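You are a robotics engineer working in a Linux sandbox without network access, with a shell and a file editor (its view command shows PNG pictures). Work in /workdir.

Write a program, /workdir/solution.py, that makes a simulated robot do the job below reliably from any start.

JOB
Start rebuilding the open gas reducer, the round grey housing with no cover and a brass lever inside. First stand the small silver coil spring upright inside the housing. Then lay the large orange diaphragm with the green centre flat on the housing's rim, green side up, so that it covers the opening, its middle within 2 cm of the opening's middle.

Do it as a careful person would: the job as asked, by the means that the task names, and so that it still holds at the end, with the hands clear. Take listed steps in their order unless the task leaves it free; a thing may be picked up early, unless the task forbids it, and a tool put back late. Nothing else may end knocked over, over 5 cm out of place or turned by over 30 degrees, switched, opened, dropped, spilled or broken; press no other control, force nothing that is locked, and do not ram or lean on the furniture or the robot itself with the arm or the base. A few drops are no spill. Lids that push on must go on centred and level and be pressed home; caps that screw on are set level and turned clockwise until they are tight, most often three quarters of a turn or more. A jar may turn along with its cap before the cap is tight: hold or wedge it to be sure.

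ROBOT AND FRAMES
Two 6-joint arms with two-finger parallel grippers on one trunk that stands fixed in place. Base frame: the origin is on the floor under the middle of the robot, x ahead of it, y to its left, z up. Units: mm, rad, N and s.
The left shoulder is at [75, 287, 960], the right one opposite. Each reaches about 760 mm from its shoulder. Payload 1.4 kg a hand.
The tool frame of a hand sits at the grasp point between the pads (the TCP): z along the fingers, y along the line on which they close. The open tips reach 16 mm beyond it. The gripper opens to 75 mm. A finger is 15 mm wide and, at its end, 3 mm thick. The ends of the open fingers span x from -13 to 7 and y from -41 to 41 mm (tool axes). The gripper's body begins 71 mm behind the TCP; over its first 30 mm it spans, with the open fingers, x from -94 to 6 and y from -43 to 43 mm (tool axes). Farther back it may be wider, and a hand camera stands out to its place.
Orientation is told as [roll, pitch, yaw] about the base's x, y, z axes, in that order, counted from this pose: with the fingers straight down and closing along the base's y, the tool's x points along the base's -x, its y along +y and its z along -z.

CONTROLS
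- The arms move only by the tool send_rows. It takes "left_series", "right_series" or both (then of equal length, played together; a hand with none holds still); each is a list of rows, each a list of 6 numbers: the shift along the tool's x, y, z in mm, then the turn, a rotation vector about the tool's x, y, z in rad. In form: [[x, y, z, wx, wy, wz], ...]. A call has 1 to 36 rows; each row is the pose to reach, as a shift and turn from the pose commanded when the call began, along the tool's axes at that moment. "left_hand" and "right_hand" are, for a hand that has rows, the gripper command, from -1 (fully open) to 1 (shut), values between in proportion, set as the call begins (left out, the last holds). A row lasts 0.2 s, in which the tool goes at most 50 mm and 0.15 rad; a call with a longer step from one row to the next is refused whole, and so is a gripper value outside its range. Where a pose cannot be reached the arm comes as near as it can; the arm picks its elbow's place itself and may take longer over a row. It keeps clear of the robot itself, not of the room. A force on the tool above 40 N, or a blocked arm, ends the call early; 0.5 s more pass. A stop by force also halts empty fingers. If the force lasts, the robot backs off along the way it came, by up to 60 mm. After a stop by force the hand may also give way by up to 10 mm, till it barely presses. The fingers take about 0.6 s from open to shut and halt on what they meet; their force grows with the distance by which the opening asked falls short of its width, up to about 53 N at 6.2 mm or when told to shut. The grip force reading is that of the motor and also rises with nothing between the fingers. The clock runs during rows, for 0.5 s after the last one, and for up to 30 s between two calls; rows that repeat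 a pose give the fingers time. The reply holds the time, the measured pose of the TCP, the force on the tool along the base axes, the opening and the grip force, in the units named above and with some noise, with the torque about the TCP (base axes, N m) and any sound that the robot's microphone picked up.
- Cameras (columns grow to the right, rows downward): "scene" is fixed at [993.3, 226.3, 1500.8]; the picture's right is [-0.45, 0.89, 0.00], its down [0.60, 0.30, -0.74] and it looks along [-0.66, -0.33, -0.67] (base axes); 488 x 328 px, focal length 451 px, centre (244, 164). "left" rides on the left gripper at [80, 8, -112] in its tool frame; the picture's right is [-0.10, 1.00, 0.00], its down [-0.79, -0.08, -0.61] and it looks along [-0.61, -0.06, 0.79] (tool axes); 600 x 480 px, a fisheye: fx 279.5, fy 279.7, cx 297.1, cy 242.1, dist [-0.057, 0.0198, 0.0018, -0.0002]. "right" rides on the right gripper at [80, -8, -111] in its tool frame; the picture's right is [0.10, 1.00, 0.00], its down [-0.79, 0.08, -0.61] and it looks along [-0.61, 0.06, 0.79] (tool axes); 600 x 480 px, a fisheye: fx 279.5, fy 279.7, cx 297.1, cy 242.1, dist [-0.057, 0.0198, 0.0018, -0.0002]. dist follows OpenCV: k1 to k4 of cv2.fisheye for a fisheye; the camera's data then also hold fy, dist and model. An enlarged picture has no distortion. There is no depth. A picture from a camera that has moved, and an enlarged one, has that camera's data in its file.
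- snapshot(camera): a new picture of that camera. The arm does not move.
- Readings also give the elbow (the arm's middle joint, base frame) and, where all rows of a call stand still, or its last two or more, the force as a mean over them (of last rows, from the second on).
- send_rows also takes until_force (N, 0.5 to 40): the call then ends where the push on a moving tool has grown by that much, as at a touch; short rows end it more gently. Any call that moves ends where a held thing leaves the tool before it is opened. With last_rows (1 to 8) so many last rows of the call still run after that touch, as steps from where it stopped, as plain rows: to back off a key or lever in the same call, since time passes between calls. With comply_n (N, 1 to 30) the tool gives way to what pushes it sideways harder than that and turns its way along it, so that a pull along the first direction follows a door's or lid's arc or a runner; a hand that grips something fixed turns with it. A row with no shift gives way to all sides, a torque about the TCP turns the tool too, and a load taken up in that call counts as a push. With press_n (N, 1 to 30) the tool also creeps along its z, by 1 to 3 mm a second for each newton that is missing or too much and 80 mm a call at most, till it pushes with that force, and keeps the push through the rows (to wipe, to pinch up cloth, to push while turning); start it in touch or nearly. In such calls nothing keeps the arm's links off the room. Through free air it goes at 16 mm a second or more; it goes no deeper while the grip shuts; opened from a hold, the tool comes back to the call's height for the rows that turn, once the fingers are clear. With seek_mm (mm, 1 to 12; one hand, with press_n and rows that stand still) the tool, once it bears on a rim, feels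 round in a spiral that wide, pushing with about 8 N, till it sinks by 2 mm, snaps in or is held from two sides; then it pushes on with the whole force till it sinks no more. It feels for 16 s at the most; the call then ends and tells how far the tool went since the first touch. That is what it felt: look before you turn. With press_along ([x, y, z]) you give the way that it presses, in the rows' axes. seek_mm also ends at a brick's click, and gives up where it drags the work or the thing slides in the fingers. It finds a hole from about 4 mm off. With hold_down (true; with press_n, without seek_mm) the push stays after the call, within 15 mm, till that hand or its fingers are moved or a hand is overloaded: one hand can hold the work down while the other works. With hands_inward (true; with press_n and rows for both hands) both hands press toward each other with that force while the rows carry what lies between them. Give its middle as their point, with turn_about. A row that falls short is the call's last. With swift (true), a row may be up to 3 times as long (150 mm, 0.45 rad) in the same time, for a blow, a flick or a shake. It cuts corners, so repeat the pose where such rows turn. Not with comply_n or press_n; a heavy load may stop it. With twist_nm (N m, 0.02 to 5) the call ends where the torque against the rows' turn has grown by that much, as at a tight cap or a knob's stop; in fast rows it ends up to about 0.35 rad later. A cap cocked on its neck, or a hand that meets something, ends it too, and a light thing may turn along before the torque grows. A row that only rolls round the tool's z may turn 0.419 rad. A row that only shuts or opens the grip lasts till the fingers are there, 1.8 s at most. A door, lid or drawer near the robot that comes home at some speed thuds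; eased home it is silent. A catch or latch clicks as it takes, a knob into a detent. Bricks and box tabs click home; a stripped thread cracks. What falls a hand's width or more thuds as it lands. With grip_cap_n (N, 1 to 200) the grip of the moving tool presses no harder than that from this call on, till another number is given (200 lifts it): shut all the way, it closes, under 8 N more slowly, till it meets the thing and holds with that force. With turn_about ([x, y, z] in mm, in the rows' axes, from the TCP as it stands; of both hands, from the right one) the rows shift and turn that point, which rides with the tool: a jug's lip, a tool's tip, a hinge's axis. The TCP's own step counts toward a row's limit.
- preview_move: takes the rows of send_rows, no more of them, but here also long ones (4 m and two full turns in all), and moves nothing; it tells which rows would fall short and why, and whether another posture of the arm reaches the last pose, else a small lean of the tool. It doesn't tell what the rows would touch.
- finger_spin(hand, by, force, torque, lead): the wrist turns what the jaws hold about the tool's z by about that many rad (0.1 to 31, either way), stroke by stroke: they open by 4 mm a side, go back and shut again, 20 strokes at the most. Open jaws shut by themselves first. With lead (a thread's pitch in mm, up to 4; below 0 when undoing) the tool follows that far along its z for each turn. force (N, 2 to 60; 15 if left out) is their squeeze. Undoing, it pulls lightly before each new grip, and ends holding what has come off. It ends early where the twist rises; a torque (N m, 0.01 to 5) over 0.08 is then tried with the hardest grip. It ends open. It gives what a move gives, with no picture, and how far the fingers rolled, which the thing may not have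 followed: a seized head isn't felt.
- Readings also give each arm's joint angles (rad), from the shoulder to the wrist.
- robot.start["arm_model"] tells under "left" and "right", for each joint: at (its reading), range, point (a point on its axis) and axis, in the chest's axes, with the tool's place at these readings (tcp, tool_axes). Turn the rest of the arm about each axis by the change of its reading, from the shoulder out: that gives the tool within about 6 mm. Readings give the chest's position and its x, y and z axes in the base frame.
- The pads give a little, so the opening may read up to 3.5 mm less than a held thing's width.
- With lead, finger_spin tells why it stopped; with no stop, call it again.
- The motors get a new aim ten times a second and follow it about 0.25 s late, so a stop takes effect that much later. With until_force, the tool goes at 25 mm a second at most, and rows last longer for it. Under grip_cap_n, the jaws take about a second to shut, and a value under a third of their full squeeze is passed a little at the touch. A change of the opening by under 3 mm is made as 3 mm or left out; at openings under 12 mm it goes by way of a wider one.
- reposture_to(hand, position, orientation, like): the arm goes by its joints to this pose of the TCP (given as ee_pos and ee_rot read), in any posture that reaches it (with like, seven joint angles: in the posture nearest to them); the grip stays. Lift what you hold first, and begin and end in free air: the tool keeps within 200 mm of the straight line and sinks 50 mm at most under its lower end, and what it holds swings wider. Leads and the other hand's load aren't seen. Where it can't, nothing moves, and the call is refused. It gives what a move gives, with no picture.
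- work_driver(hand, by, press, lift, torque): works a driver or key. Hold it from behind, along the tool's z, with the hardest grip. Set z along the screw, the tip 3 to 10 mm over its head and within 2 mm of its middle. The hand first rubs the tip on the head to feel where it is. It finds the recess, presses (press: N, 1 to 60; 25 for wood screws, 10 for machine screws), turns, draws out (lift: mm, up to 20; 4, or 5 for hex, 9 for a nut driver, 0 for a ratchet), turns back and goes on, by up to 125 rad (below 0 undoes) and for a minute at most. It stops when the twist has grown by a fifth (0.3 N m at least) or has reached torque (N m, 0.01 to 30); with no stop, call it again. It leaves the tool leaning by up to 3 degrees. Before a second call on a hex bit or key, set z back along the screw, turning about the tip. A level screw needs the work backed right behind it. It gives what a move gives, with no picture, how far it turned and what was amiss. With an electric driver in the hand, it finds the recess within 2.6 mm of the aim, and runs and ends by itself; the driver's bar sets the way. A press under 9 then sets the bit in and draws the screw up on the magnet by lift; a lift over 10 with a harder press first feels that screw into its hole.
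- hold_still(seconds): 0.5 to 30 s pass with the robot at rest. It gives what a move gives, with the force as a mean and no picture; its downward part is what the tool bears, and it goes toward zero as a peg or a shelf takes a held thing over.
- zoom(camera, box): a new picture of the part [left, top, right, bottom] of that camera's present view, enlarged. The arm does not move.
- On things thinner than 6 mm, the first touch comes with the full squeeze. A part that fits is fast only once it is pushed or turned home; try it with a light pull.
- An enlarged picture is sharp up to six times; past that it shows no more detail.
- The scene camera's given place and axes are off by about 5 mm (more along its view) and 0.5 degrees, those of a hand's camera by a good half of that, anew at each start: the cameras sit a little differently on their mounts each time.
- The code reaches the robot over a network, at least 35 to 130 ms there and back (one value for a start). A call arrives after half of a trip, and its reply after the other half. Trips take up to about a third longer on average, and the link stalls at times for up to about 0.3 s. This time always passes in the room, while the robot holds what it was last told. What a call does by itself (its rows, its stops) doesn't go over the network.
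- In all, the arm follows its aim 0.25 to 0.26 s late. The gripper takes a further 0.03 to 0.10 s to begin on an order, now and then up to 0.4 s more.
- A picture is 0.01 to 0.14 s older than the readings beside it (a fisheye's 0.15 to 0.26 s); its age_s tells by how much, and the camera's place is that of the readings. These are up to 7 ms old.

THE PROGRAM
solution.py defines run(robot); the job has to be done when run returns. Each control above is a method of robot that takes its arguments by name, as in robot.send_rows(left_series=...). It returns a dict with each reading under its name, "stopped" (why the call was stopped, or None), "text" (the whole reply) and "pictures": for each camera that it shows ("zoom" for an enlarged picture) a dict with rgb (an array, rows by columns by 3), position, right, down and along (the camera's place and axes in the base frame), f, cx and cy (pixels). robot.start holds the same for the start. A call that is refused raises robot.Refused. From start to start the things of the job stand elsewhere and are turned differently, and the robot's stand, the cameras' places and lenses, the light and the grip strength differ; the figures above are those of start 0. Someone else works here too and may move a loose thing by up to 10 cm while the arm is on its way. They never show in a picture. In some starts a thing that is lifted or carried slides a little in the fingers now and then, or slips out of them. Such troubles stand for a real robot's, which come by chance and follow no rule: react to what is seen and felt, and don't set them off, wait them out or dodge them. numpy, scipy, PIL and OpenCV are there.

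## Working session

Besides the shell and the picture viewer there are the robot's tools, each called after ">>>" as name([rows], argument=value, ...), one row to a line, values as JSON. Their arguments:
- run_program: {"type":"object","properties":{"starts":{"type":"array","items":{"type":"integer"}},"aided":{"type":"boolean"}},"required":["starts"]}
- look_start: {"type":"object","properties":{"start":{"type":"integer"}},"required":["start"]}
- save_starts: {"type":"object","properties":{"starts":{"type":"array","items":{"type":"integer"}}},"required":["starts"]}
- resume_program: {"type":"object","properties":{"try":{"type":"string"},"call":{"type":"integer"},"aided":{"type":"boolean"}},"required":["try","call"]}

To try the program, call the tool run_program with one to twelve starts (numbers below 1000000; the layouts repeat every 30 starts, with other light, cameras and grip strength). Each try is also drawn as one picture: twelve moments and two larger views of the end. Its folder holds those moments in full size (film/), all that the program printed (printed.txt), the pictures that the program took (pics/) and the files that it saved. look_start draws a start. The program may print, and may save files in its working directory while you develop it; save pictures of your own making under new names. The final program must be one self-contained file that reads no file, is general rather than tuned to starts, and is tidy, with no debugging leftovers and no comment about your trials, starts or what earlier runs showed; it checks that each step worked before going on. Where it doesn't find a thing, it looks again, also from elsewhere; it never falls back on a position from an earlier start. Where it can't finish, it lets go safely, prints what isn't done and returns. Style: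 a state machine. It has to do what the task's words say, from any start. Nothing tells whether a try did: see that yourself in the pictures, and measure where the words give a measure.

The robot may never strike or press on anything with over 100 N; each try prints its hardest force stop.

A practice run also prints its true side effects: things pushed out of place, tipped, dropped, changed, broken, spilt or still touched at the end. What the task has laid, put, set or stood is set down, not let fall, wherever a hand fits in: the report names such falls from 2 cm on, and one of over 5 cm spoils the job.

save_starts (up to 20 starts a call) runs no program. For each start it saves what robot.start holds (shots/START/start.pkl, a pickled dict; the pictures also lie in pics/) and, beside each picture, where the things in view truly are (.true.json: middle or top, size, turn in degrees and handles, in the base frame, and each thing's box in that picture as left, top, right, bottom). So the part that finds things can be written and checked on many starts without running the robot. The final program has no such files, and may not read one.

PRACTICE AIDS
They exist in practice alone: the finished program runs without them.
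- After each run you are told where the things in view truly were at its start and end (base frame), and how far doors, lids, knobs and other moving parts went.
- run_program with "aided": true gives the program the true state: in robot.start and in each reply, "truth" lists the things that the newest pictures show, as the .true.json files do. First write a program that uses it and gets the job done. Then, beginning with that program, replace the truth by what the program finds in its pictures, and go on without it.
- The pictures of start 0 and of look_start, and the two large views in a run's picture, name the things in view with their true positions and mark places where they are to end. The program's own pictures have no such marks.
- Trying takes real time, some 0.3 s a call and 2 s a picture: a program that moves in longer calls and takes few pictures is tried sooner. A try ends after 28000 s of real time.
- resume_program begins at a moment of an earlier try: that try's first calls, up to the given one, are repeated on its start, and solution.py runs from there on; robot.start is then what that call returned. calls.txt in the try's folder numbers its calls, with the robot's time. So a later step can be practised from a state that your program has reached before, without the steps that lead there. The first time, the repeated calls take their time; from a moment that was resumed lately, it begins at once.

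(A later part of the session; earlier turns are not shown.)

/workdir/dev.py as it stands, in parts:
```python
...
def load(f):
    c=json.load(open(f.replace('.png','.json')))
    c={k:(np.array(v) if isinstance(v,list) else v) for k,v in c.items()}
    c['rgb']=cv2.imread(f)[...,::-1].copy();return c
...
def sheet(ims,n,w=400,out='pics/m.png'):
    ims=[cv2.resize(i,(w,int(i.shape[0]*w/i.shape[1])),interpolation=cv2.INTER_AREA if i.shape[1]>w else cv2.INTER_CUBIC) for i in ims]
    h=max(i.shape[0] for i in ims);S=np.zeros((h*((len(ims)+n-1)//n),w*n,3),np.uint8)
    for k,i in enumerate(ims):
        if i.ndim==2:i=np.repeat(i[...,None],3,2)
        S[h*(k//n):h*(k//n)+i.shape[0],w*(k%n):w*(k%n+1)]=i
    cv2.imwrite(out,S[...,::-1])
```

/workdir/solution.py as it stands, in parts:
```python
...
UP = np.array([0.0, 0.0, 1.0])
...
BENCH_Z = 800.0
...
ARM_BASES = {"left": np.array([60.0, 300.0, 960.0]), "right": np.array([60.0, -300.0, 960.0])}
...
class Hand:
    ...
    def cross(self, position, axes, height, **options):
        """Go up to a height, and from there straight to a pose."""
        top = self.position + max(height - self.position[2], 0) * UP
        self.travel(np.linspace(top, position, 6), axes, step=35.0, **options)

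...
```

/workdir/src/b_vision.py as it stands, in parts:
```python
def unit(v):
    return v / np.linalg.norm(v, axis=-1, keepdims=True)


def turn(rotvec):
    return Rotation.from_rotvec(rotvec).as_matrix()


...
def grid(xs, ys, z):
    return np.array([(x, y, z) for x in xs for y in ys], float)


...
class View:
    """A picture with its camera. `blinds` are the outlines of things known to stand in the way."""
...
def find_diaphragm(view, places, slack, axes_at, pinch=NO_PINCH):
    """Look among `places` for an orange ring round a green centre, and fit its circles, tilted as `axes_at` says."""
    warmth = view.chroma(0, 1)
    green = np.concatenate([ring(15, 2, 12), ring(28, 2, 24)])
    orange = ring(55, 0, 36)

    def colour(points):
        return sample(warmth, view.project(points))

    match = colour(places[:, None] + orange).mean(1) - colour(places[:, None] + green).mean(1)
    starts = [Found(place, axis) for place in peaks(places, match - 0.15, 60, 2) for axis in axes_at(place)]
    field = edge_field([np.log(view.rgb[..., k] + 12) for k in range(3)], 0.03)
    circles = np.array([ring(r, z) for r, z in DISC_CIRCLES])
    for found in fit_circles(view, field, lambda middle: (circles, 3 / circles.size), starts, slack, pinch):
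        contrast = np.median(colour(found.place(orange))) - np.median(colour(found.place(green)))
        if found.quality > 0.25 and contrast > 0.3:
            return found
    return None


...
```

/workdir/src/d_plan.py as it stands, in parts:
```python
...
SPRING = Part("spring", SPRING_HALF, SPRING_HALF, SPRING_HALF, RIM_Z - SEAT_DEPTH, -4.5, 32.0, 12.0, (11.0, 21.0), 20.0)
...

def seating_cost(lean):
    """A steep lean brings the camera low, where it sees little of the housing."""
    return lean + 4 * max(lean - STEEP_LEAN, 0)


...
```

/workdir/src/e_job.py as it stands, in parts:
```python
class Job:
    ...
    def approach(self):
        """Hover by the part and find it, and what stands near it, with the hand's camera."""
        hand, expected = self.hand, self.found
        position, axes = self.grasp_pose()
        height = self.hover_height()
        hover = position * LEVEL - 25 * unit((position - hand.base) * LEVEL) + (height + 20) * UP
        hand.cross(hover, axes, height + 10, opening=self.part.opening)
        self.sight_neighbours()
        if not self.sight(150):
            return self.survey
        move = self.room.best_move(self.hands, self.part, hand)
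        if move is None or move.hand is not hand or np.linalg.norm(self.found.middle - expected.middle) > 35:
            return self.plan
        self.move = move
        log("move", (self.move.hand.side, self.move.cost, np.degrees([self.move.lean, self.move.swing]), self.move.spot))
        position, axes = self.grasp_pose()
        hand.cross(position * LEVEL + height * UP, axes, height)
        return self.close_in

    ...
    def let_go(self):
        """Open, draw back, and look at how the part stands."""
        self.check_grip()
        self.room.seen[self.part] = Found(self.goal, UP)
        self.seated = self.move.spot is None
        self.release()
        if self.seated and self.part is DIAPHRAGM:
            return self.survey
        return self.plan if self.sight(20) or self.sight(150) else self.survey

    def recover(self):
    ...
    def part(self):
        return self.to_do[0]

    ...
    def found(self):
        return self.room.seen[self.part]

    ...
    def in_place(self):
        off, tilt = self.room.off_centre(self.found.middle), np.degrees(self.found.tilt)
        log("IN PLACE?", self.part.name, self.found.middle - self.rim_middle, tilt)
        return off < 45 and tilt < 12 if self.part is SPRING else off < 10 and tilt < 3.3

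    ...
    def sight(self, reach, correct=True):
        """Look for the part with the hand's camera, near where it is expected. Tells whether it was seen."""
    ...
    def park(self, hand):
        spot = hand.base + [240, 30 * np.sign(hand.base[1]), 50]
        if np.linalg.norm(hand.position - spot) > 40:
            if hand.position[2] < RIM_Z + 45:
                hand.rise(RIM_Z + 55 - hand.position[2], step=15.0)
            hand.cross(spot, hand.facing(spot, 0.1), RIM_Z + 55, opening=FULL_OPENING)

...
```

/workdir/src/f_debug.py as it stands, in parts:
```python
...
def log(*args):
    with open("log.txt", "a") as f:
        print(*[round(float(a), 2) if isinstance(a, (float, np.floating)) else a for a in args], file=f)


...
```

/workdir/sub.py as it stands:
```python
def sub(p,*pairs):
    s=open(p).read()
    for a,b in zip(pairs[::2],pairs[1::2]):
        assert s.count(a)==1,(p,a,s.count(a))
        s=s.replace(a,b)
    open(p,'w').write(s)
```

```bash
cd /workdir && cat > stats.py <<'EOF'
import re,glob,sys,numpy as np
num=lambda s:[float(x) for x in re.findall(r'-?\d+\.?\d*(?:e-?\d+)?',s)]
for pat in sys.argv[1:]:
  for f in sorted(glob.glob(f'runs/{pat}*/log.txt')):
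    st=part='';o={};moves=0
    for l in open(f):
        l=l.replace('np.float64','')
        if l.startswith('STATE'): _,st,part,side=l.split(); part=part[0]; continue
        q=re.search(r' q(\d\.\d+)>',l); q=float(q.group(1)) if q else 0
        def add(k,v): o.setdefault(k,[]).append(v)
        if l.startswith('search spring'): add('sS' if st in('survey','scout') else 'sH',q)
        elif l.startswith('sight') and ' 150 ' not in l: add(part+l.split()[1],q)
        elif l.startswith('sight'): add(part+'W',q)
        elif l.startswith('held'): add('held',num(l)[6])
        elif l.startswith('rim '): add('rim'+part,q)
        elif l.startswith('down'): add('dn'+part,np.hypot(*num(l)[:2]))
        elif l.startswith('touch'): add('tx'+part,np.hypot(*num(l)[:2])); add('tz'+part,num(l)[2])
        elif l.startswith('IN PL'): n=num(l); add('in'+l.split()[2][0],(round(np.hypot(*n[:2])),round(n[3],1)))
        elif l.startswith('TROUBLE'): add('T',l[8:40].strip())
        elif l.startswith('gripped'): moves+=1
    mn=lambda k:f"{min(o[k]):.2f}" if k in o else '-'
    mx=lambda k:f"{max(o[k]):.1f}" if k in o else '-'
    print(f.split('/')[1][4:],'g',moves,'sS',mn('sS'),len(o['sS']),'sW',mn('sW'),len(o['sH']),'s20',mn('s20'),'s10',mn('s10'),'d',mn('dW'),mn('d20'),mn('d10'),'held',mn('held'),'rim',mn('rims'),mn('rimd'),'dn',mx('dns'),mx('dnd'),'tx',mx('txs'),mx('txd'),'tz',mn('tzs'),mx('tzs'),mn('tzd'),mx('tzd'),str(o.get('ins','')+o.get('ind',[]) if 'ins' in o else '').replace(' ',''),o.get('T',''))
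EOF
python3 stats.py 027
```

```text
start46 g 3 sS 0.94 1 sW 0.95 1 s20 0.94 s10 0.82 d 0.46 0.41 0.40 held 0.33 rim 0.47 0.47 dn 0.8 2.5 tx 1.5 0.7 tz -4.35 -4.3 -1.38 3.1 [(30,0.0),(5,1.2)] 
start47 g 2 sS 0.89 1 sW 0.97 1 s20 0.88 s10 0.89 d 0.51 0.43 0.40 held 0.34 rim 0.41 0.41 dn 0.1 1.4 tx 0.2 1.0 tz -5.87 -5.9 -1.42 -1.4 [(32,0.0),(3,1.5)] 
start48 g 2 sS 0.94 1 sW 0.92 6 s20 0.00 s10 0.87 d 0.36 0.43 0.39 held 0.31 rim 0.45 0.45 dn 0.2 2.5 tx 0.5 0.8 tz -2.83 -2.8 -1.08 -1.1 [(28,0.0),(4,0.7)] 
start49 g 2 sS 0.94 1 sW 0.97 1 s20 0.87 s10 0.91 d 0.52 0.47 0.43 held 0.33 rim 0.43 0.42 dn 0.6 0.9 tx 1.0 1.6 tz -3.14 -3.1 0.74 0.7 [(30,0.0),(5,1.1)] 
start50 g 2 sS 0.88 1 sW 0.96 1 s20 0.89 s10 0.82 d 0.49 0.42 0.40 held 0.31 rim 0.44 0.48 dn 0.7 1.0 tx 0.2 1.4 tz -4.82 -4.8 -0.99 -1.0 [(30,0.0),(3,0.9)] 
start51 g 2 sS 0.93 1 sW 0.79 3 s20 0.00 s10 0.93 d 0.48 0.43 0.39 held 0.31 rim 0.39 0.47 dn 0.7 0.9 tx 0.7 1.3 tz -3.32 -3.3 -1.76 -1.8 [(31,0.0),(8,1.6)] 
start52 g 3 sS 0.85 1 sW 0.97 1 s20 0.90 s10 0.88 d 0.48 0.42 0.39 held 0.33 rim 0.46 0.49 dn 0.6 0.6 tx 1.1 1.0 tz -4.52 -4.5 -1.60 0.9 [(29,0.0),(4,0.6)] 
start53 g 3 sS 0.94 1 sW 0.95 1 s20 0.87 s10 0.86 d 0.48 0.42 0.39 held 0.32 rim 0.39 0.46 dn 0.7 2.1 tx 1.0 1.4 tz -2.16 -2.2 -0.54 -0.2 [(29,0.0),(0,1.0)] 
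start54 g 3 sS 0.93 1 sW 0.96 6 s20 0.00 s10 0.91 d 0.52 0.50 0.42 held 0.38 rim 0.41 0.42 dn 0.8 1.0 tx 0.6 2.2 tz -3.26 0.4 -0.85 -0.8 [(27,0.0),(4,1.0)] 
start55 g 3 sS 0.93 1 sW 0.96 1 s20 0.88 s10 0.90 d 0.42 0.00 0.34 held 0.30 rim 0.41 0.43 dn 0.7 0.9 tx 2.3 2.3 tz -2.59 -2.6 -1.49 2.8 [(29,0.0),(1,1.9)] 
start56 g 3 sS 0.94 1 sW 0.94 1 s20 0.92 s10 0.89 d 0.48 0.43 0.40 held 0.28 rim 0.40 0.42 dn 0.3 0.9 tx 2.2 1.1 tz -1.18 -1.2 -2.42 -0.4 [(32,0.0),(1,1.7)] 
start57 g 2 sS 0.00 24 sW 0.95 2 s20 0.93 s10 0.89 d 0.55 0.51 0.45 held 0.39 rim 0.23 0.19 dn 2.6 0.8 tx 0.2 0.7 tz 1.18 1.2 -1.48 -1.5 [(29,0.0),(4,1.0)] 
```

>>> run_program(starts=[58,59,60,61,62,63,64,65,66,67,68,69])

```text
start 58: the program ran to its end; ended at 163 s after 113 calls; force stops 0; side effects: none; picture: runs/028_start58/film.png
truly, at the start (base frame, mm): idle spring middle [487.0, -97.0, 808.0], turned 81.0 degrees; reducer two top [508.0, 128.0, 830.0], turned -151.0 degrees; orange diaphragm middle [547.0, -255.0, 808.0], turned 168.0 degrees; open reducer rim top [508.0, 128.0, 854.0], turned -116.0 degrees; reducer valve lever middle [518.0, 134.0, 840.0], turned to -0.0 degrees (shut 0.0, open 14.0); flat gas reducer middle [497.0, 115.0, 827.0], turned -151.0 degrees
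truly, at the end (base frame, mm): reducer two top [508.0, 128.0, 830.0], turned -151.0 degrees; orange diaphragm middle [508.0, 132.0, 863.0], turned -158.0 degrees; open reducer rim top [508.0, 128.0, 854.0], turned -116.0 degrees; flat gas reducer middle [497.0, 115.0, 827.0], turned -151.0 degrees; teal solenoid coil middle [695.0, -352.0, 825.0], turned -125.0 degrees; hex key middle [675.0, -481.0, 807.0], turned -88.0 degrees; thread tape spool middle [695.0, -240.0, 813.0], turned -80.0 degrees
truly, parts that move: reducer valve lever turns from 0 (shut) to 14 (open) degrees: -0 at the start, -0 to -0 on the way, -0 at the end
Done: the spring stands in the housing and the diaphragm lies on its rim.

start 59: the program ran to its end; ended at 170 s after 119 calls; force stops 0; side effects: none; picture: runs/028_start59/film.png
truly, at the start (base frame, mm): idle spring middle [554.0, -132.0, 808.0], turned -115.0 degrees; reducer two top [464.0, 105.0, 830.0], turned 13.0 degrees; orange diaphragm middle [540.0, -290.0, 808.0], turned 56.0 degrees; open reducer rim top [464.0, 105.0, 854.0], turned 48.0 degrees; reducer valve lever middle [452.0, 102.0, 840.0], turned to -0.0 degrees (shut 0.0, open 14.0); flat gas reducer middle [478.0, 115.0, 827.0], turned 13.0 degrees; thread tape spool middle [695.0, -290.0, 813.0], turned -80.0 degrees
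truly, at the end (base frame, mm): idle spring middle [480.0, 79.0, 838.0], turned -61.0 degrees; reducer two top [464.0, 105.0, 830.0], turned 13.0 degrees; orange diaphragm middle [461.0, 108.0, 863.0], turned 98.0 degrees; open reducer rim top [464.0, 105.0, 854.0], turned 48.0 degrees; reducer valve lever middle [452.0, 102.0, 840.0], turned to -0.0 degrees (shut 0.0, open 14.0); flat gas reducer middle [478.0, 115.0, 827.0], turned 13.0 degrees; thread tape spool middle [695.0, -290.0, 813.0], turned -80.0 degrees
truly, parts that move: reducer valve lever turns from 0 (shut) to 14 (open) degrees: -0 at the start, -0 to -0 on the way, -0 at the end
Done: the spring stands in the housing and the diaphragm lies on its rim.

start 60: the program ran to its end; ended at 161 s after 117 calls; force stops 0; side effects: none; picture: runs/028_start60/film.png
truly, at the start (base frame, mm): idle spring middle [479.0, -53.0, 808.0], turned -96.0 degrees; reducer two top [494.0, 130.0, 830.0], turned 89.0 degrees; orange diaphragm middle [523.0, -190.0, 808.0], turned -47.0 degrees; open reducer rim top [494.0, 130.0, 854.0], turned 124.0 degrees; reducer valve lever middle [494.0, 118.0, 840.0], turned to -0.0 degrees (shut 0.0, open 14.0); flat gas reducer middle [488.0, 146.0, 827.0], turned 89.0 degrees
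truly, at the end (base frame, mm): reducer two top [494.0, 130.0, 830.0], turned 89.0 degrees; orange diaphragm middle [495.0, 133.0, 863.0], turned 3.0 degrees; open reducer rim top [494.0, 130.0, 854.0], turned 124.0 degrees; flat gas reducer middle [488.0, 146.0, 827.0], turned 89.0 degrees; teal solenoid coil middle [695.0, -352.0, 825.0], turned -125.0 degrees; hex key middle [675.0, -481.0, 807.0], turned -88.0 degrees; thread tape spool middle [695.0, -240.0, 813.0], turned -80.0 degrees
truly, parts that move: reducer valve lever turns from 0 (shut) to 14 (open) degrees: -0 at the start, -0 to -0 on the way, -0 at the end
Done: the spring stands in the housing and the diaphragm lies on its rim.

start 61: the program ran to its end; ended at 143 s after 96 calls; force stops 0; side effects: none; picture: runs/028_start61/film.png
truly, at the start (base frame, mm): idle spring middle [428.0, -165.0, 808.0], turned -172.0 degrees; reducer two top [467.0, 130.0, 830.0], turned -101.0 degrees; orange diaphragm middle [532.0, -175.0, 808.0], turned -92.0 degrees; open reducer rim top [467.0, 130.0, 854.0], turned -66.0 degrees; reducer valve lever middle [469.0, 142.0, 840.0], turned to -0.0 degrees (shut 0.0, open 14.0); flat gas reducer middle [470.0, 113.0, 827.0], turned -101.0 degrees
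truly, at the end (base frame, mm): idle spring middle [501.0, 119.0, 838.0], turned -160.0 degrees; reducer two top [467.0, 130.0, 830.0], turned -101.0 degrees; orange diaphragm middle [461.0, 132.0, 863.0], turned -62.0 degrees; open reducer rim top [467.0, 130.0, 854.0], turned -66.0 degrees; reducer valve lever middle [469.0, 142.0, 840.0], turned to -0.0 degrees (shut 0.0, open 14.0); flat gas reducer middle [470.0, 113.0, 827.0], turned -101.0 degrees
truly, parts that move: reducer valve lever turns from 0 (shut) to 14 (open) degrees: -0 at the start, -0 to -0 on the way, -0 at the end
Done: the spring stands in the housing and the diaphragm lies on its rim.

start 62: the program ran to its end; ended at 114 s after 79 calls; force stops 0; side effects: none; picture: runs/028_start62/film.png
truly, at the start (base frame, mm): idle spring middle [429.0, -171.0, 808.0], turned -8.0 degrees; reducer two top [506.0, 214.0, 830.0], turned -11.0 degrees; orange diaphragm middle [522.0, -61.0, 808.0], turned 77.0 degrees; open reducer rim top [506.0, 214.0, 854.0], turned 24.0 degrees; reducer valve lever middle [494.0, 216.0, 840.0], turned to -0.0 degrees (shut 0.0, open 14.0); flat gas reducer middle [523.0, 217.0, 827.0], turned -11.0 degrees; hex key middle [675.0, -481.0, 807.0], turned -88.0 degrees
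truly, at the end (base frame, mm): reducer two top [506.0, 214.0, 830.0], turned -11.0 degrees; orange diaphragm middle [503.0, 215.0, 863.0], turned 111.0 degrees; open reducer rim top [506.0, 214.0, 854.0], turned 24.0 degrees; flat gas reducer middle [523.0, 217.0, 827.0], turned -11.0 degrees; teal solenoid coil middle [695.0, -352.0, 825.0], turned -125.0 degrees; hex key middle [675.0, -481.0, 807.0], turned -88.0 degrees
truly, parts that move: reducer valve lever turns from 0 (shut) to 14 (open) degrees: -0 at the start, -0 to -0 on the way, -0 at the end; probe rod slides from -85 (shut) to 0 (open) mm: -0 at the start, -0 to -0 on the way, -0 at the end
Done: the spring stands in the housing and the diaphragm lies on its rim.

start 63: the program ran to its end; ended at 161 s after 112 calls; force stops 0; side effects: none; picture: runs/028_start63/film.png
truly, at the start (base frame, mm): idle spring middle [418.0, -123.0, 808.0], turned 40.0 degrees; reducer two top [452.0, 242.0, 830.0], turned -94.0 degrees; orange diaphragm middle [529.0, -139.0, 808.0], turned 97.0 degrees; open reducer rim top [452.0, 242.0, 854.0], turned -59.0 degrees; reducer valve lever middle [453.0, 254.0, 840.0], turned to -0.0 degrees (shut 0.0, open 14.0); flat gas reducer middle [457.0, 225.0, 827.0], turned -94.0 degrees; hex key middle [675.0, -431.0, 807.0], turned -88.0 degrees
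truly, at the end (base frame, mm): reducer two top [452.0, 242.0, 830.0], turned -94.0 degrees; orange diaphragm middle [451.0, 246.0, 863.0], turned 149.0 degrees; open reducer rim top [452.0, 242.0, 854.0], turned -59.0 degrees; flat gas reducer middle [457.0, 225.0, 827.0], turned -94.0 degrees; hex key middle [675.0, -431.0, 807.0], turned -88.0 degrees; teal solenoid coil middle [695.0, -302.0, 825.0], turned -125.0 degrees
truly, parts that move: reducer valve lever turns from 0 (shut) to 14 (open) degrees: -0 at the start, -0 to -0 on the way, -0 at the end
Done: the spring stands in the housing and the diaphragm lies on its rim.

start 64: the program ran to its end; ended at 151 s after 110 calls; force stops 0; side effects: none; picture: runs/028_start64/film.png
truly, at the start (base frame, mm): idle spring middle [432.0, -103.0, 808.0], turned 142.0 degrees; reducer two top [531.0, 70.0, 830.0], turned 87.0 degrees; orange diaphragm middle [530.0, -110.0, 808.0], turned -90.0 degrees; open reducer rim top [531.0, 70.0, 854.0], turned 122.0 degrees; reducer valve lever middle [530.0, 58.0, 840.0], turned to -0.0 degrees (shut 0.0, open 14.0); flat gas reducer middle [525.0, 86.0, 827.0], turned 87.0 degrees
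truly, at the end (base frame, mm): reducer two top [531.0, 70.0, 830.0], turned 87.0 degrees; orange diaphragm middle [531.0, 72.0, 863.0], turned -81.0 degrees; open reducer rim top [531.0, 70.0, 854.0], turned 122.0 degrees; flat gas reducer middle [525.0, 86.0, 827.0], turned 87.0 degrees; teal solenoid coil middle [695.0, -352.0, 825.0], turned -125.0 degrees; hex key middle [675.0, -481.0, 807.0], turned -88.0 degrees
truly, parts that move: reducer valve lever turns from 0 (shut) to 14 (open) degrees: -0 at the start, -0 to -0 on the way, -0 at the end
Done: the spring stands in the housing and the diaphragm lies on its rim.

start 65: the program ran to its end; ended at 162 s after 120 calls; force stops 0; side effects: none; picture: runs/028_start65/film.png
truly, at the start (base frame, mm): idle spring middle [419.0, -125.0, 808.0], turned 75.0 degrees; reducer two top [463.0, 168.0, 830.0], turned -7.0 degrees; orange diaphragm middle [538.0, -77.0, 808.0], turned -10.0 degrees; open reducer rim top [463.0, 168.0, 854.0], turned 28.0 degrees; reducer valve lever middle [451.0, 169.0, 840.0], turned to -0.0 degrees (shut 0.0, open 14.0); flat gas reducer middle [480.0, 173.0, 827.0], turned -7.0 degrees; hex key middle [675.0, -531.0, 807.0], turned -88.0 degrees
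truly, at the end (base frame, mm): reducer two top [463.0, 168.0, 830.0], turned -7.0 degrees; orange diaphragm middle [462.0, 165.0, 863.0], turned 11.0 degrees; open reducer rim top [463.0, 168.0, 854.0], turned 28.0 degrees; flat gas reducer middle [480.0, 173.0, 827.0], turned -7.0 degrees; thread tape spool middle [695.0, -290.0, 813.0], turned -80.0 degrees; teal solenoid coil middle [695.0, -402.0, 825.0], turned -125.0 degrees
truly, parts that move: reducer valve lever turns from 0 (shut) to 14 (open) degrees: -0 at the start, -0 to -0 on the way, -0 at the end
Done: the spring stands in the housing and the diaphragm lies on its rim.

start 66: the program ran to its end; ended at 166 s after 115 calls; force stops 0; side effects: none; picture: runs/028_start66/film.png
truly, at the start (base frame, mm): idle spring middle [444.0, 12.0, 808.0], turned 24.0 degrees; reducer two top [512.0, 176.0, 830.0], turned 83.0 degrees; orange diaphragm middle [495.0, -195.0, 808.0], turned -36.0 degrees; open reducer rim top [512.0, 176.0, 854.0], turned 118.0 degrees; reducer valve lever middle [511.0, 164.0, 840.0], turned to -0.0 degrees (shut 0.0, open 14.0); flat gas reducer middle [508.0, 193.0, 827.0], turned 83.0 degrees
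truly, at the end (base frame, mm): reducer two top [512.0, 176.0, 830.0], turned 83.0 degrees; orange diaphragm middle [511.0, 178.0, 863.0], turned 13.0 degrees; open reducer rim top [512.0, 176.0, 854.0], turned 118.0 degrees; flat gas reducer middle [508.0, 193.0, 827.0], turned 83.0 degrees; teal solenoid coil middle [695.0, -352.0, 825.0], turned -125.0 degrees; hex key middle [675.0, -481.0, 807.0], turned -88.0 degrees
truly, parts that move: reducer valve lever turns from 0 (shut) to 14 (open) degrees: -0 at the start, -0 to -0 on the way, -0 at the end
Done: the spring stands in the housing and the diaphragm lies on its rim.

start 67: the program ran to its end; ended at 224 s after 161 calls; force stops 0; side effects: none; picture: runs/028_start67/film.png
truly, at the start (base frame, mm): idle spring middle [408.0, -160.0, 808.0], turned 6.0 degrees; reducer two top [471.0, 151.0, 830.0], turned -49.0 degrees; orange diaphragm middle [541.0, -116.0, 808.0], turned -26.0 degrees; open reducer rim top [471.0, 151.0, 854.0], turned -14.0 degrees; reducer valve lever middle [463.0, 160.0, 840.0], turned to -0.0 degrees (shut 0.0, open 14.0); flat gas reducer middle [486.0, 143.0, 827.0], turned -49.0 degrees
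truly, at the end (base frame, mm): reducer two top [471.0, 151.0, 830.0], turned -49.0 degrees; orange diaphragm middle [470.0, 151.0, 863.0], turned 12.0 degrees; open reducer rim top [471.0, 151.0, 854.0], turned -14.0 degrees; flat gas reducer middle [486.0, 143.0, 827.0], turned -49.0 degrees; teal solenoid coil middle [695.0, -352.0, 825.0], turned -125.0 degrees; hex key middle [675.0, -481.0, 807.0], turned -88.0 degrees; thread tape spool middle [695.0, -240.0, 813.0], turned -80.0 degrees
truly, parts that move: reducer valve lever turns from 0 (shut) to 14 (open) degrees: -0 at the start, -0 to -0 on the way, -0 at the end
Trouble in grasp: stopped in row 8 (left hand): the held thing left the tool; the commanded pose is now the measured one
Done: the spring stands in the housing and the diaphragm lies on its rim.

start 68: the program ran to its end; ended at 178 s after 124 calls; force stops 0; side effects: none; picture: runs/028_start68/film.png
truly, at the start (base frame, mm): idle spring middle [469.0, -53.0, 808.0], turned -27.0 degrees; reducer two top [548.0, 120.0, 830.0], turned 179.0 degrees; orange diaphragm middle [454.0, -173.0, 808.0], turned 156.0 degrees; open reducer rim top [548.0, 120.0, 854.0], turned -146.0 degrees; reducer valve lever middle [560.0, 120.0, 840.0], turned to -0.0 degrees (shut 0.0, open 14.0); flat gas reducer middle [532.0, 114.0, 827.0], turned 179.0 degrees
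truly, at the end (base frame, mm): reducer two top [548.0, 120.0, 830.0], turned 179.0 degrees; orange diaphragm middle [546.0, 120.0, 863.0], turned -168.0 degrees; open reducer rim top [548.0, 120.0, 854.0], turned -146.0 degrees; flat gas reducer middle [532.0, 114.0, 827.0], turned 179.0 degrees; teal solenoid coil middle [695.0, -352.0, 825.0], turned -125.0 degrees; hex key middle [675.0, -481.0, 807.0], turned -88.0 degrees; thread tape spool middle [695.0, -240.0, 813.0], turned -80.0 degrees
truly, parts that move: reducer valve lever turns from 0 (shut) to 14 (open) degrees: -0 at the start, -0 to -0 on the way, -0 at the end
Done: the spring stands in the housing and the diaphragm lies on its rim.

start 69: the program ran to its end; ended at 109 s after 74 calls; force stops 0; side effects: none; picture: runs/028_start69/film.png
truly, at the start (base frame, mm): idle spring middle [369.0, -132.0, 808.0], turned 140.0 degrees; reducer two top [445.0, 203.0, 830.0], turned 137.0 degrees; orange diaphragm middle [499.0, -91.0, 808.0], turned 93.0 degrees; open reducer rim top [445.0, 203.0, 854.0], turned 172.0 degrees; reducer valve lever middle [454.0, 195.0, 840.0], turned to -0.0 degrees (shut 0.0, open 14.0); flat gas reducer middle [429.0, 209.0, 827.0], turned 137.0 degrees
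truly, at the end (base frame, mm): reducer two top [445.0, 203.0, 830.0], turned 137.0 degrees; orange diaphragm middle [442.0, 206.0, 863.0], turned 122.0 degrees; open reducer rim top [445.0, 203.0, 854.0], turned 172.0 degrees; flat gas reducer middle [429.0, 209.0, 827.0], turned 137.0 degrees; teal solenoid coil middle [645.0, -352.0, 825.0], turned -125.0 degrees; hex key middle [625.0, -481.0, 807.0], turned -88.0 degrees; thread tape spool middle [645.0, -240.0, 813.0], turned -80.0 degrees; black knurled idle screw middle [707.0, -281.0, 912.0], turned 168.0 degrees; cotton waste wad middle [672.0, 408.0, 820.0]
truly, parts that move: reducer valve lever turns from 0 (shut) to 14 (open) degrees: -0 at the start, -0 to -0 on the way, -0 at the end; probe rod slides from -85 (shut) to 0 (open) mm: -0 at the start, -0 to -0 on the way, -0 at the end
Done: the spring stands in the housing and the diaphragm lies on its rim.
```

```bash
cd /workdir; ls src; python3 stats.py 028; grep -v " lag\|^   \.\|search spring" runs/027_start57/log.txt | sed 's/np.float64//g; s/  */ /g' | cut -c1-150 | head -40
```

```text
a_head.py
b_vision.py
c_hand.py
d_plan.py
e_job.py
f_debug.py
start58 g 3 sS 0.93 1 sW 0.96 1 s20 0.92 s10 0.81 d 0.48 0.42 0.40 held 0.34 rim 0.40 0.32 dn 1.0 0.9 tx 1.6 2.7 tz 0.11 0.1 -0.73 0.7 [(29,0.0),(3,1.4)] 
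start59 g 3 sS 0.93 1 sW 0.87 2 s20 0.81 s10 0.82 d 0.55 0.52 0.46 held 0.41 rim 0.41 0.51 dn 0.3 0.3 tx 2.2 1.9 tz -3.94 -2.8 -1.37 -1.4 [(29,18.3),(31,0.0),(5,0.2)] 
start60 g 3 sS 0.94 1 sW 0.97 1 s20 0.92 s10 0.88 d 0.47 0.41 0.38 held 0.33 rim 0.44 0.45 dn 0.4 0.8 tx 1.9 1.5 tz -1.53 -1.5 -1.43 0.2 [(31,0.0),(5,0.7)] 
start61 g 2 sS 0.94 1 sW 0.96 1 s20 0.92 s10 0.74 d 0.46 0.00 0.41 held 0.34 rim 0.43 0.44 dn 0.3 0.5 tx 3.9 0.9 tz -4.07 -4.1 -1.64 -1.6 [(33,0.0),(7,1.0)] 
start62 g 2 sS 0.96 1 sW 0.97 1 s20 0.87 s10 0.78 d 0.51 0.44 0.42 held 0.33 rim 0.39 0.41 dn 0.4 2.2 tx 2.6 1.1 tz -1.58 -1.6 -2.68 -2.7 [(35,0.0),(4,0.9)] 
start63 g 3 sS 0.91 1 sW 0.98 1 s20 0.92 s10 0.83 d 0.43 0.39 0.37 held 0.34 rim 0.44 0.45 dn 0.8 0.8 tx 2.2 0.7 tz -3.66 -3.7 -1.28 3.2 [(34,0.0),(4,0.7)] 
start64 g 3 sS 0.91 1 sW 0.94 1 s20 0.91 s10 0.82 d 0.49 0.43 0.40 held 0.32 rim 0.45 0.26 dn 0.9 1.7 tx 1.4 0.8 tz 0.52 0.5 -1.34 -0.2 [(30,0.0),(2,0.8)] 
start65 g 3 sS 0.94 1 sW 0.97 4 s20 0.00 s10 0.86 d 0.48 0.42 0.37 held 0.34 rim 0.41 0.44 dn 0.4 1.0 tx 0.5 1.0 tz -4.66 -4.7 -0.82 -0.7 [(29,0.0),(4,0.8)] 
start66 g 3 sS 0.90 1 sW 0.98 1 s20 0.92 s10 0.89 d 0.45 0.41 0.37 held 0.31 rim 0.41 0.41 dn 0.9 0.5 tx 0.9 0.7 tz -4.12 -4.1 -1.06 1.8 [(25,0.0),(2,0.6)] 
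start67 g 4 sS 0.94 1 sW 0.97 1 s20 0.94 s10 0.83 d 0.39 0.00 0.40 held 0.32 rim 0.43 0.37 dn 0.8 2.0 tx 4.7 1.3 tz -0.13 -0.1 -1.35 -0.2 [(36,0.0),(1,1.1)] ['stopped in row 8 (left hand): th']
start68 g 3 sS 0.96 1 sW 0.91 3 s20 0.00 s10 0.82 d 0.46 0.42 0.39 held 0.30 rim 0.41 0.46 dn 0.3 1.1 tx 2.4 0.9 tz -4.38 -4.4 -1.61 3.4 [(33,0.0),(3,0.3)] 
start69 g 2 sS 0.91 1 sW 0.96 1 s20 0.89 s10 0.94 d 0.51 0.47 0.41 held 0.30 rim 0.48 0.46 dn 0.7 0.6 tx 1.2 0.7 tz -2.71 -2.7 -1.30 -1.3 [(29,0.0),(4,1.0)] 
STATE survey spring left
left mount [-0.16 -5.33 0.79] 0.43
right mount [ 0.97 -3.09 0.92] 0.58
rim <[449.24 100.12 858.07] ax[ 0.01 -0.01 1. ] q0.23> False [-1. 0.09 0. ]
rim <[448.27 102.82 861.74] ax[ 0.01 -0.01 1. ] q0.28> False [-0.99 0.14 0. ]
scan rim <[448.27 102.82 861.74] ax[ 0.01 -0.01 1. ] q0.28> cover None
scan dia None None
STATE scout spring left
rim <[444.54 102.74 853.19] ax[ 0.02 -0.01 1. ] q0.49> True None
scan rim <[444.54 102.74 853.19] ax[ 0.02 -0.01 1. ] q0.49> cover <[ 534.54 -104.25 798.35] ax[ 0. -0.01 1. ] q0.41>
scan dia <[ 534.54 -104.25 798.35] ax[ 0. -0.01 1. ] q0.41> <[ 530.67 -105.3 803. ] ax[ 0. -0.01 1. ] q0.41>
STATE plan spring right
plan ('right', (0.4886921905584123), array([28., 0.]), None)
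STATE approach spring right
sight 150 <[ 405.75 -136.47 809.95] ax[ 0.03 -0. 1. ] q0.98>
 -> [ 409.33 -136.65 808.5 ] moved [ 4.13 -1.45 0. ] lift -2.38 [ 0.82 -1.69 -0.42]
STATE plan spring right
plan ('left', (0.4363323129985824), array([25., 0.]), None)
STATE approach spring left
sight 150 <[ 400.8 -156.96 825.04] ax[-0.02 0.06 1. ] q0.95>
 -> [ 398.62 -150.89 808.5 ] moved [-10.71 -14.24 0. ] lift -13.74 [-1.13 3.52 0.55]
move ('left', (0.3839724354387525), array([22., 0.]), None)
STATE close_in spring left
sight 20 <[ 399.28 -151.1 809.39] ax[0. 0. 1.] q0.95>
 -> [ 399.33 -150.98 808.5 ] moved [ 0.71 -0.09 0. ] lift -14.62 [-1.31 3.63 0.62]
sight 20 <[ 398.59 -151.39 808.05] ax[-0. 0. 1.] q0.95>
 -> [ 398.52 -151.29 808.5 ] moved [-0.8 -0.31 0. ] lift -14.15 [-1.32 3.85 0.62]
STATE grasp spring left
down [-1.87 1.82 -2.16]
sight 10 <[ 398.84 -151.07 808.52] ax[0.01 0.01 1. ] q0.89>
 -> [ 398.84 -151.07 808.52] moved [0.32 0.21 0.02] lift -14.15 [-1.32 3.85 0.62]
gripped [-2.67 0. 11.84] [-0.35 0.01 -0.94]
STATE carry spring left
STATE line_up spring left
rim <[441.84 94.14 848.07] ax[-0.01 -0.01 1. ] q0.48> False [-1. 0.09 0. ]
 -> [441.39 93.48 852.6 ] lift -9.72 [-0.41 3.66 0.23]
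rim <[439.96 90.95 852.16] ax[-0. -0.01 1. ] q0.47> False [-1. 0.09 0. ]
 -> [439.96 90.78 852.6 ] lift -9.21 [-0.2 3.43 0.14]
line up [ -1.14 -2.5 -34.38] 2.29
STATE set_down spring left
```

```bash
cd /workdir && ls runs/027_start57/pics | grep -E "scene.png|zoom.png" | head -5 | tr '\n' ' '; ls runs/027_start57/pics | grep png | tail -4 | tr '\n' ' '; grep -v " lag" runs/027_start57/log.txt | tail -8 | cut -c1-160;  grep -v " lag" runs/028_start59/log.txt | grep -B24 -A14 "18.3" | sed 's/np.float64//g; s/  */ /g' | cut -c1-150; python3 - <<'EOF'
import glob,cv2
from dev import *
fs=sorted(glob.glob('runs/027_start57/pics/*.png'))
sc=[f for f in fs if 'scene' in f]
i=fs.index(sc[1])
sheet([cv2.imread(f)[...,::-1] for f in (sc[1],fs[i+1],sc[-1],fs[-1])],2,640)
EOF
```

```text
000_scene.png 002_zoom.png 005_zoom.png 006_scene.png 007_zoom.png 139_scene.png 140_zoom.png 142_right.png 143_zoom.png STATE scout diaphragm right
   .118 t161.3 r 13 [465.3, -134.2, 957.3] w 74.6 f [-7.1, -2.9, -1.7] 
rim <[444.96 103.14 849.2 ] ax[-0.01  0.01  1.  ] q0.29> True None
scan rim <[444.96 103.14 849.2 ] ax[-0.01  0.01  1.  ] q0.29> cover <[443.33 108.22 849.21] ax[-0.01 -0.01  1.  ] q0.45>
scan dia <[443.33 108.22 849.21] ax[-0.01 -0.01  1.  ] q0.45> <[440.54  95.75 857.9 ] ax[-0.01 -0.01  1.  ] q0.45>
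STATE plan diaphragm right
IN PLACE? diaphragm [-3.3  -2.61  5.3 ] 0.96
   .121 t166.1 r 13 [305.0, -328.9, 1013.0] w 74.6 f [3.2, -0.4, 0.9] 
 -> [460.56 115.16 852.6 ] lift -10.05 [-0.15 3.41 0.08]
line up [ 3.72 -2.47 -33.4 ] 0.64
 .29 t43.5 r 2 [472.6, 89.2, 894.7] w 16.5 f [10.4, 7.6, 0.1] 
 .30 t44.4 r 2 [471.1, 87.1, 889.1] w 16.5 f [5.4, 4.3, -0.2] 
rim <[461.15 115.22 853.11] ax[-0. 0. 1.] q0.54> True None
 -> [461.12 115.27 852.6 ] lift -10.62 [-0.25 3.35 0.13]
line up [ 2.15 0.33 -27.51] 0.59
STATE set_down spring right
 .32 t46.0 r 3 [473.5, 88.0, 883.6] w 16.5 f [3.5, 3.2, 1.0] 
 .33 t47.2 r 3 [472.5, 86.3, 871.0] w 16.5 f [3.3, 3.3, 0.7] 
 .34 t48.1 r 2 [473.9, 87.4, 868.8] w 16.5 f [1.9, 2.2, 0.9] 
 .35 t49.1 r 2 [473.7, 86.7, 861.8] w 16.5 f [3.9, 4.3, 0.2] 
 .36 t50.0 r 2 [474.4, 87.7, 861.8] w 16.5 f [1.4, 1.8, -0.6] 
 .37 t51.0 r 2 [474.9, 87.5, 859.6] w 16.5 f [1.8, 2.3, -0.1] 
 .38 t51.9 r 2 [474.8, 88.0, 858.9] w 16.5 f [5.3, 4.5, 3.3] 
 .39 t52.9 r 2 [475.2, 88.5, 858.8] w 16.5 f [5.8, 5.4, 4.5] 
touch [ 1.95 1.07 -2.79]
 .40 t53.8 r 2 [474.9, 88.6, 858.9] w 16.5 f [2.6, 1.6, 2.2] 
STATE let_go spring right
 .41 t55.8 r 6 [474.8, 88.6, 858.8] w 28.5 f [2.2, 2.6, 1.2] 
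 .42 t58.1 r 9 [475.9, 89.7, 912.6] w 28.5 f [-7.1, -6.0, -1.5] 
sight 20 <[482.13 104.86 821.45] ax[-0.2 -0.24 0.95] q0.81>
 -> [474.98 89.63 838.3 ] moved [-0.14 -1.39 0. ] lift -10.62 [-0.25 3.35 0.13]
STATE plan spring right
IN PLACE? spring [ 13.86 -25.64 -14.3 ] 18.32
plan ('left', (0.9301648805791984), array([ 31., -30.]), None)
 .44 t64.0 r 18 [296.6, -328.0, 1016.0] w 74.8 f [0.2, -0.3, -2.1] 
STATE approach spring left
 .45 t68.2 l 18 [447.5, 111.0, 919.4] w 31.6 f [-4.6, 1.6, -0.5] 
rim <[463.57 107.4 850.69] ax[ 0.03 -0.02 1. ] q0.52> False [-1. -0.06 0. ]
search spring [474.98 89.63 838.3 ] <[484.19 85.73 836.89] ax[-0. -0.01 1. ] q0.87>
sight 150 <[484.19 85.73 836.89] ax[-0. -0.01 1. ] q0.87>
 -> [484.09 84.68 838.3 ] moved [ 9.12 -4.95 0. ] lift 2.42 [-0.16 -2.66 0.09]
move ('left', (0.8971296019294974), array([ 25., -15.]), None)
 .48 t73.4 l 8 [481.2, 89.4, 898.0] w 31.6 f [-4.4, 2.5, -1.5] 
STATE close_in spring left
 .49 t74.6 l 3 [483.4, 86.2, 890.8] w 31.6 f [-0.6, 0.5, 1.8] 
sight 20 <[484.91 84.49 838.59] ax[-0.02 -0.01 1. ] q0.89>
 -> [483.82 83.83 838.3 ] moved [-0.27 -0.84 0. ] lift 2.12 [ 0.99 -2.27 -0.45]
```

View /workdir/pics/m.png

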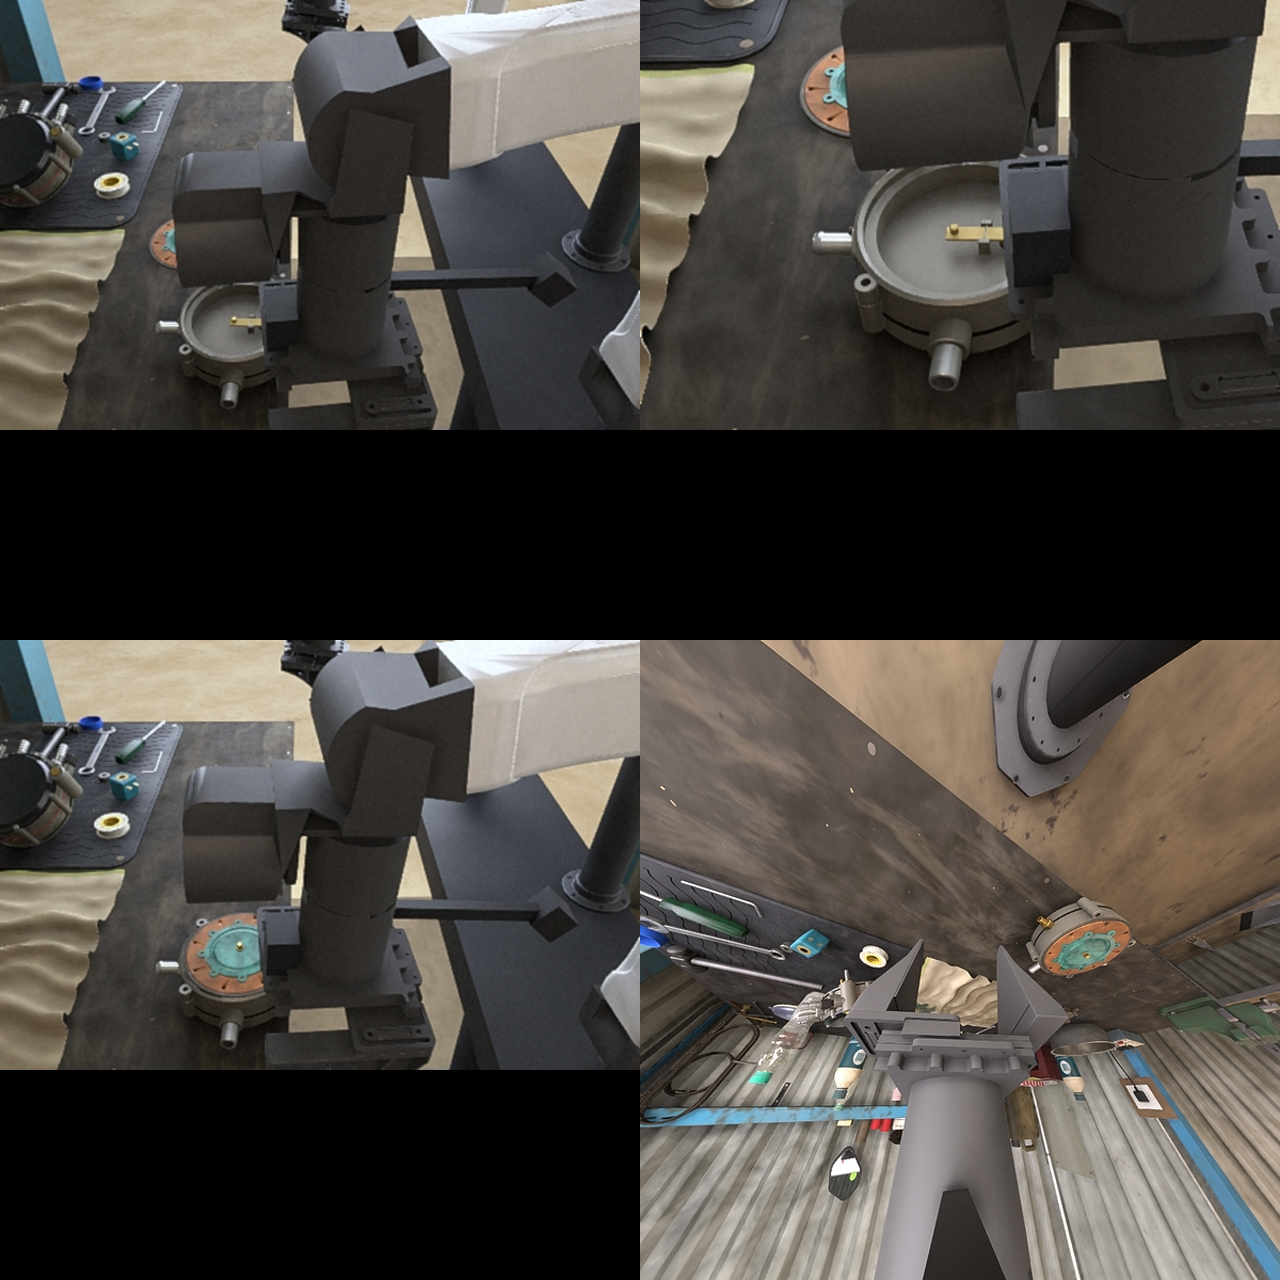

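```bash
cd /workdir && python3 - <<'EOF'
import glob,json,numpy as np,re
D={}
for f in glob.glob('runs/*/pics/000_scene.json')+glob.glob('shots/*/pics/000_scene.json'):
    c=json.load(open(f)); s=int(re.search(r'(?:start|shots/)(\d+)',f).group(1)); D[s]=(np.round(c['position']).astype(int).tolist(),round(c['f']))
print(' | '.join(f"{s}:{D[s][0]}" for s in sorted(D)))
EOF
```

```text
0:[993, 226, 1501] | 1:[577, -569, 1630] | 2:[1008, -380, 1465] | 3:[998, 236, 1515] | 4:[970, 326, 1359] | 5:[951, 327, 1432] | 6:[1059, -148, 1460] | 7:[727, 409, 1531] | 8:[977, 359, 1351] | 9:[720, 434, 1588] | 10:[1039, -188, 1416] | 11:[432, 436, 1635] | 12:[1076, 41, 1476] | 13:[903, 59, 1458] | 14:[867, 319, 1622] | 15:[909, 242, 1532] | 16:[874, -425, 1548] | 17:[673, 465, 1520] | 18:[948, 39, 1484] | 19:[1025, 121, 1400] | 20:[743, 440, 1540] | 21:[952, 88, 1591] | 22:[689, -652, 1484] | 23:[1184, -163, 1848] | 24:[754, 392, 1564] | 25:[936, 80, 1596] | 26:[402, 680, 1417] | 27:[684, 370, 1545] | 28:[831, 213, 1654] | 29:[1367, -222, 1706] | 36:[1092, 146, 1408] | 37:[517, 711, 1384] | 38:[594, -516, 1535] | 39:[923, 328, 1474] | 40:[449, 610, 1422] | 41:[530, 410, 1641] | 42:[611, 361, 1610] | 43:[1132, -291, 1659] | 44:[1060, -255, 1494] | 45:[772, 356, 1574] | 46:[853, 228, 1547] | 47:[607, -591, 1422] | 48:[720, 445, 1536] | 49:[966, -36, 1491] | 50:[1004, -184, 1482] | 51:[936, -372, 1527] | 52:[1091, 106, 1380] | 53:[1055, -231, 1445] | 54:[836, 368, 1522] | 55:[850, 69, 1662] | 56:[1013, -118, 1542] | 57:[362, 575, 1378] | 58:[982, -239, 1570] | 59:[1135, -47, 1441] | 60:[1113, -127, 1398] | 61:[1061, -144, 1441] | 62:[581, -307, 1766] | 63:[958, 305, 1518] | 64:[963, -68, 1485] | 65:[930, -306, 1574] | 66:[1092, -174, 1402] | 67:[1009, -299, 1504] | 68:[654, 363, 1600] | 69:[780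, 374, 1581]
```

>>> save_starts(starts=[70,71,72,73,74,75,76,77,78,79,80,81,82,83,84,85,86,87,88,89])

```text
shots/70: start.pkl, pics/000_scene.true.json, pics/000_right.true.json, pics/000_left.true.json
shots/71: start.pkl, pics/000_scene.true.json, pics/000_right.true.json, pics/000_left.true.json
shots/72: start.pkl, pics/000_scene.true.json, pics/000_right.true.json, pics/000_left.true.json
shots/73: start.pkl, pics/000_scene.true.json, pics/000_right.true.json, pics/000_left.true.json
shots/74: start.pkl, pics/000_scene.true.json, pics/000_right.true.json, pics/000_left.true.json
shots/75: start.pkl, pics/000_scene.true.json, pics/000_right.true.json, pics/000_left.true.json
shots/76: start.pkl, pics/000_scene.true.json, pics/000_right.true.json, pics/000_left.true.json
shots/77: start.pkl, pics/000_scene.true.json, pics/000_right.true.json, pics/000_left.true.json
shots/78: start.pkl, pics/000_scene.true.json, pics/000_right.true.json, pics/000_left.true.json
shots/79: start.pkl, pics/000_scene.true.json, pics/000_right.true.json, pics/000_left.true.json
shots/80: start.pkl, pics/000_scene.true.json, pics/000_right.true.json, pics/000_left.true.json
shots/81: start.pkl, pics/000_scene.true.json, pics/000_right.true.json, pics/000_left.true.json
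shots/82: start.pkl, pics/000_scene.true.json, pics/000_right.true.json, pics/000_left.true.json
shots/83: start.pkl, pics/000_scene.true.json, pics/000_right.true.json, pics/000_left.true.json
shots/84: start.pkl, pics/000_scene.true.json, pics/000_right.true.json, pics/000_left.true.json
shots/85: start.pkl, pics/000_scene.true.json, pics/000_right.true.json, pics/000_left.true.json
shots/86: start.pkl, pics/000_scene.true.json, pics/000_right.true.json, pics/000_left.true.json
shots/87: start.pkl, pics/000_scene.true.json, pics/000_right.true.json, pics/000_left.true.json
shots/88: start.pkl, pics/000_scene.true.json, pics/000_right.true.json, pics/000_left.true.json
shots/89: start.pkl, pics/000_scene.true.json, pics/000_right.true.json, pics/000_left.true.json
```

```bash
cd /workdir && cat > tmp.py <<'EOF'
from sub import sub
sub("src/d_plan.py",
'''def seating_cost(lean):
''', '''def parking_spot(hand, scene):
    """A place near the arm's base, only so far aside as it takes to leave the scene camera a view of the bench."""
    lines = unit(grid(np.arange(350, 621, 30), np.arange(-360, 331, 30), BENCH_Z) - scene.position)
    for heading in np.sign(hand.base[1]) * np.array([0.12, 0.4, 0.7, 0.95]):
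        spot = hand.base + turn(heading * UP) @ [250, 0, 50]
        column = np.linspace(spot, spot + 320 * UP, 9) - scene.position
        if np.linalg.norm(np.cross(column[:, None], lines), axis=-1).min() > 115:
            break
    return spot


def seating_cost(lean):
''')
sub("src/e_job.py",
'''        spot = hand.base + [240, 30 * np.sign(hand.base[1]), 50]
''', '''        spot = parking_spot(hand, View(self.robot.start["pictures"]["scene"]))
''',
'''        if not self.sight(150):
            return self.survey
''', '''        if not self.sight(150):
            return self.survey
        if self.part is SPRING and self.seated and self.in_place():
            return self.plan
''',
'''        return self.plan if self.sight(20) or self.sight(150) else self.survey
''', '''        return self.plan if self.sight(20, correct=not self.seated) or self.sight(150) else self.survey
''')
sub("src/b_vision.py",
'''        if found.quality > 0.25 and contrast > 0.3:
''', '''        if found.quality > (0.18 if pinch.any() else 0.25) and contrast > 0.3:
''')
EOF
python3 tmp.py; sh build.sh; python3 - <<'EOF'
import glob,json,numpy as np,re,types
import solution as S
D={}
for f in glob.glob('runs/*/pics/000_scene.json')+glob.glob('shots/*/pics/000_scene.json'):
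    c=json.load(open(f)); s=int(re.search(r'(?:start|shots/)(\d+)',f).group(1)); D[s]=np.array(c['position'])
for s in sorted(D):
    o=[S.parking_spot(types.SimpleNamespace(base=b),types.SimpleNamespace(position=D[s])).round() for b in S.ARM_BASES.values()]
    if max(abs(p[1]) for p in o)>340: print(s,D[s].round(),o[0][:2],o[1][:2])
EOF
```

```text
1 [ 577. -569. 1630.] [308. 330.] [ 251. -461.]
11 [ 432.  436. 1635.] [251. 461.] [ 308. -330.]
26 [ 402.  680. 1417.] [251. 461.] [ 308. -330.]
37 [ 517.  711. 1384.] [290. 397.] [ 308. -330.]
38 [ 594. -516. 1535.] [308. 330.] [ 290. -397.]
40 [ 449.  610. 1422.] [251. 461.] [ 308. -330.]
41 [ 530.  410. 1641.] [251. 461.] [ 308. -330.]
42 [ 611.  361. 1610.] [290. 397.] [ 308. -330.]
57 [ 362.  575. 1378.] [205. 503.] [ 308. -330.]
62 [ 581. -307. 1766.] [308. 330.] [ 290. -397.]
68 [ 654.  363. 1600.] [290. 397.] [ 308. -330.]
71 [ 556.  440. 1612.] [290. 397.] [ 308. -330.]
77 [ 536.  536. 1526.] [251. 461.] [ 308. -330.]
84 [ 550. -442. 1623.] [308. 330.] [ 251. -461.]
87 [ 570. -592. 1623.] [308. 330.] [ 251. -461.]
```

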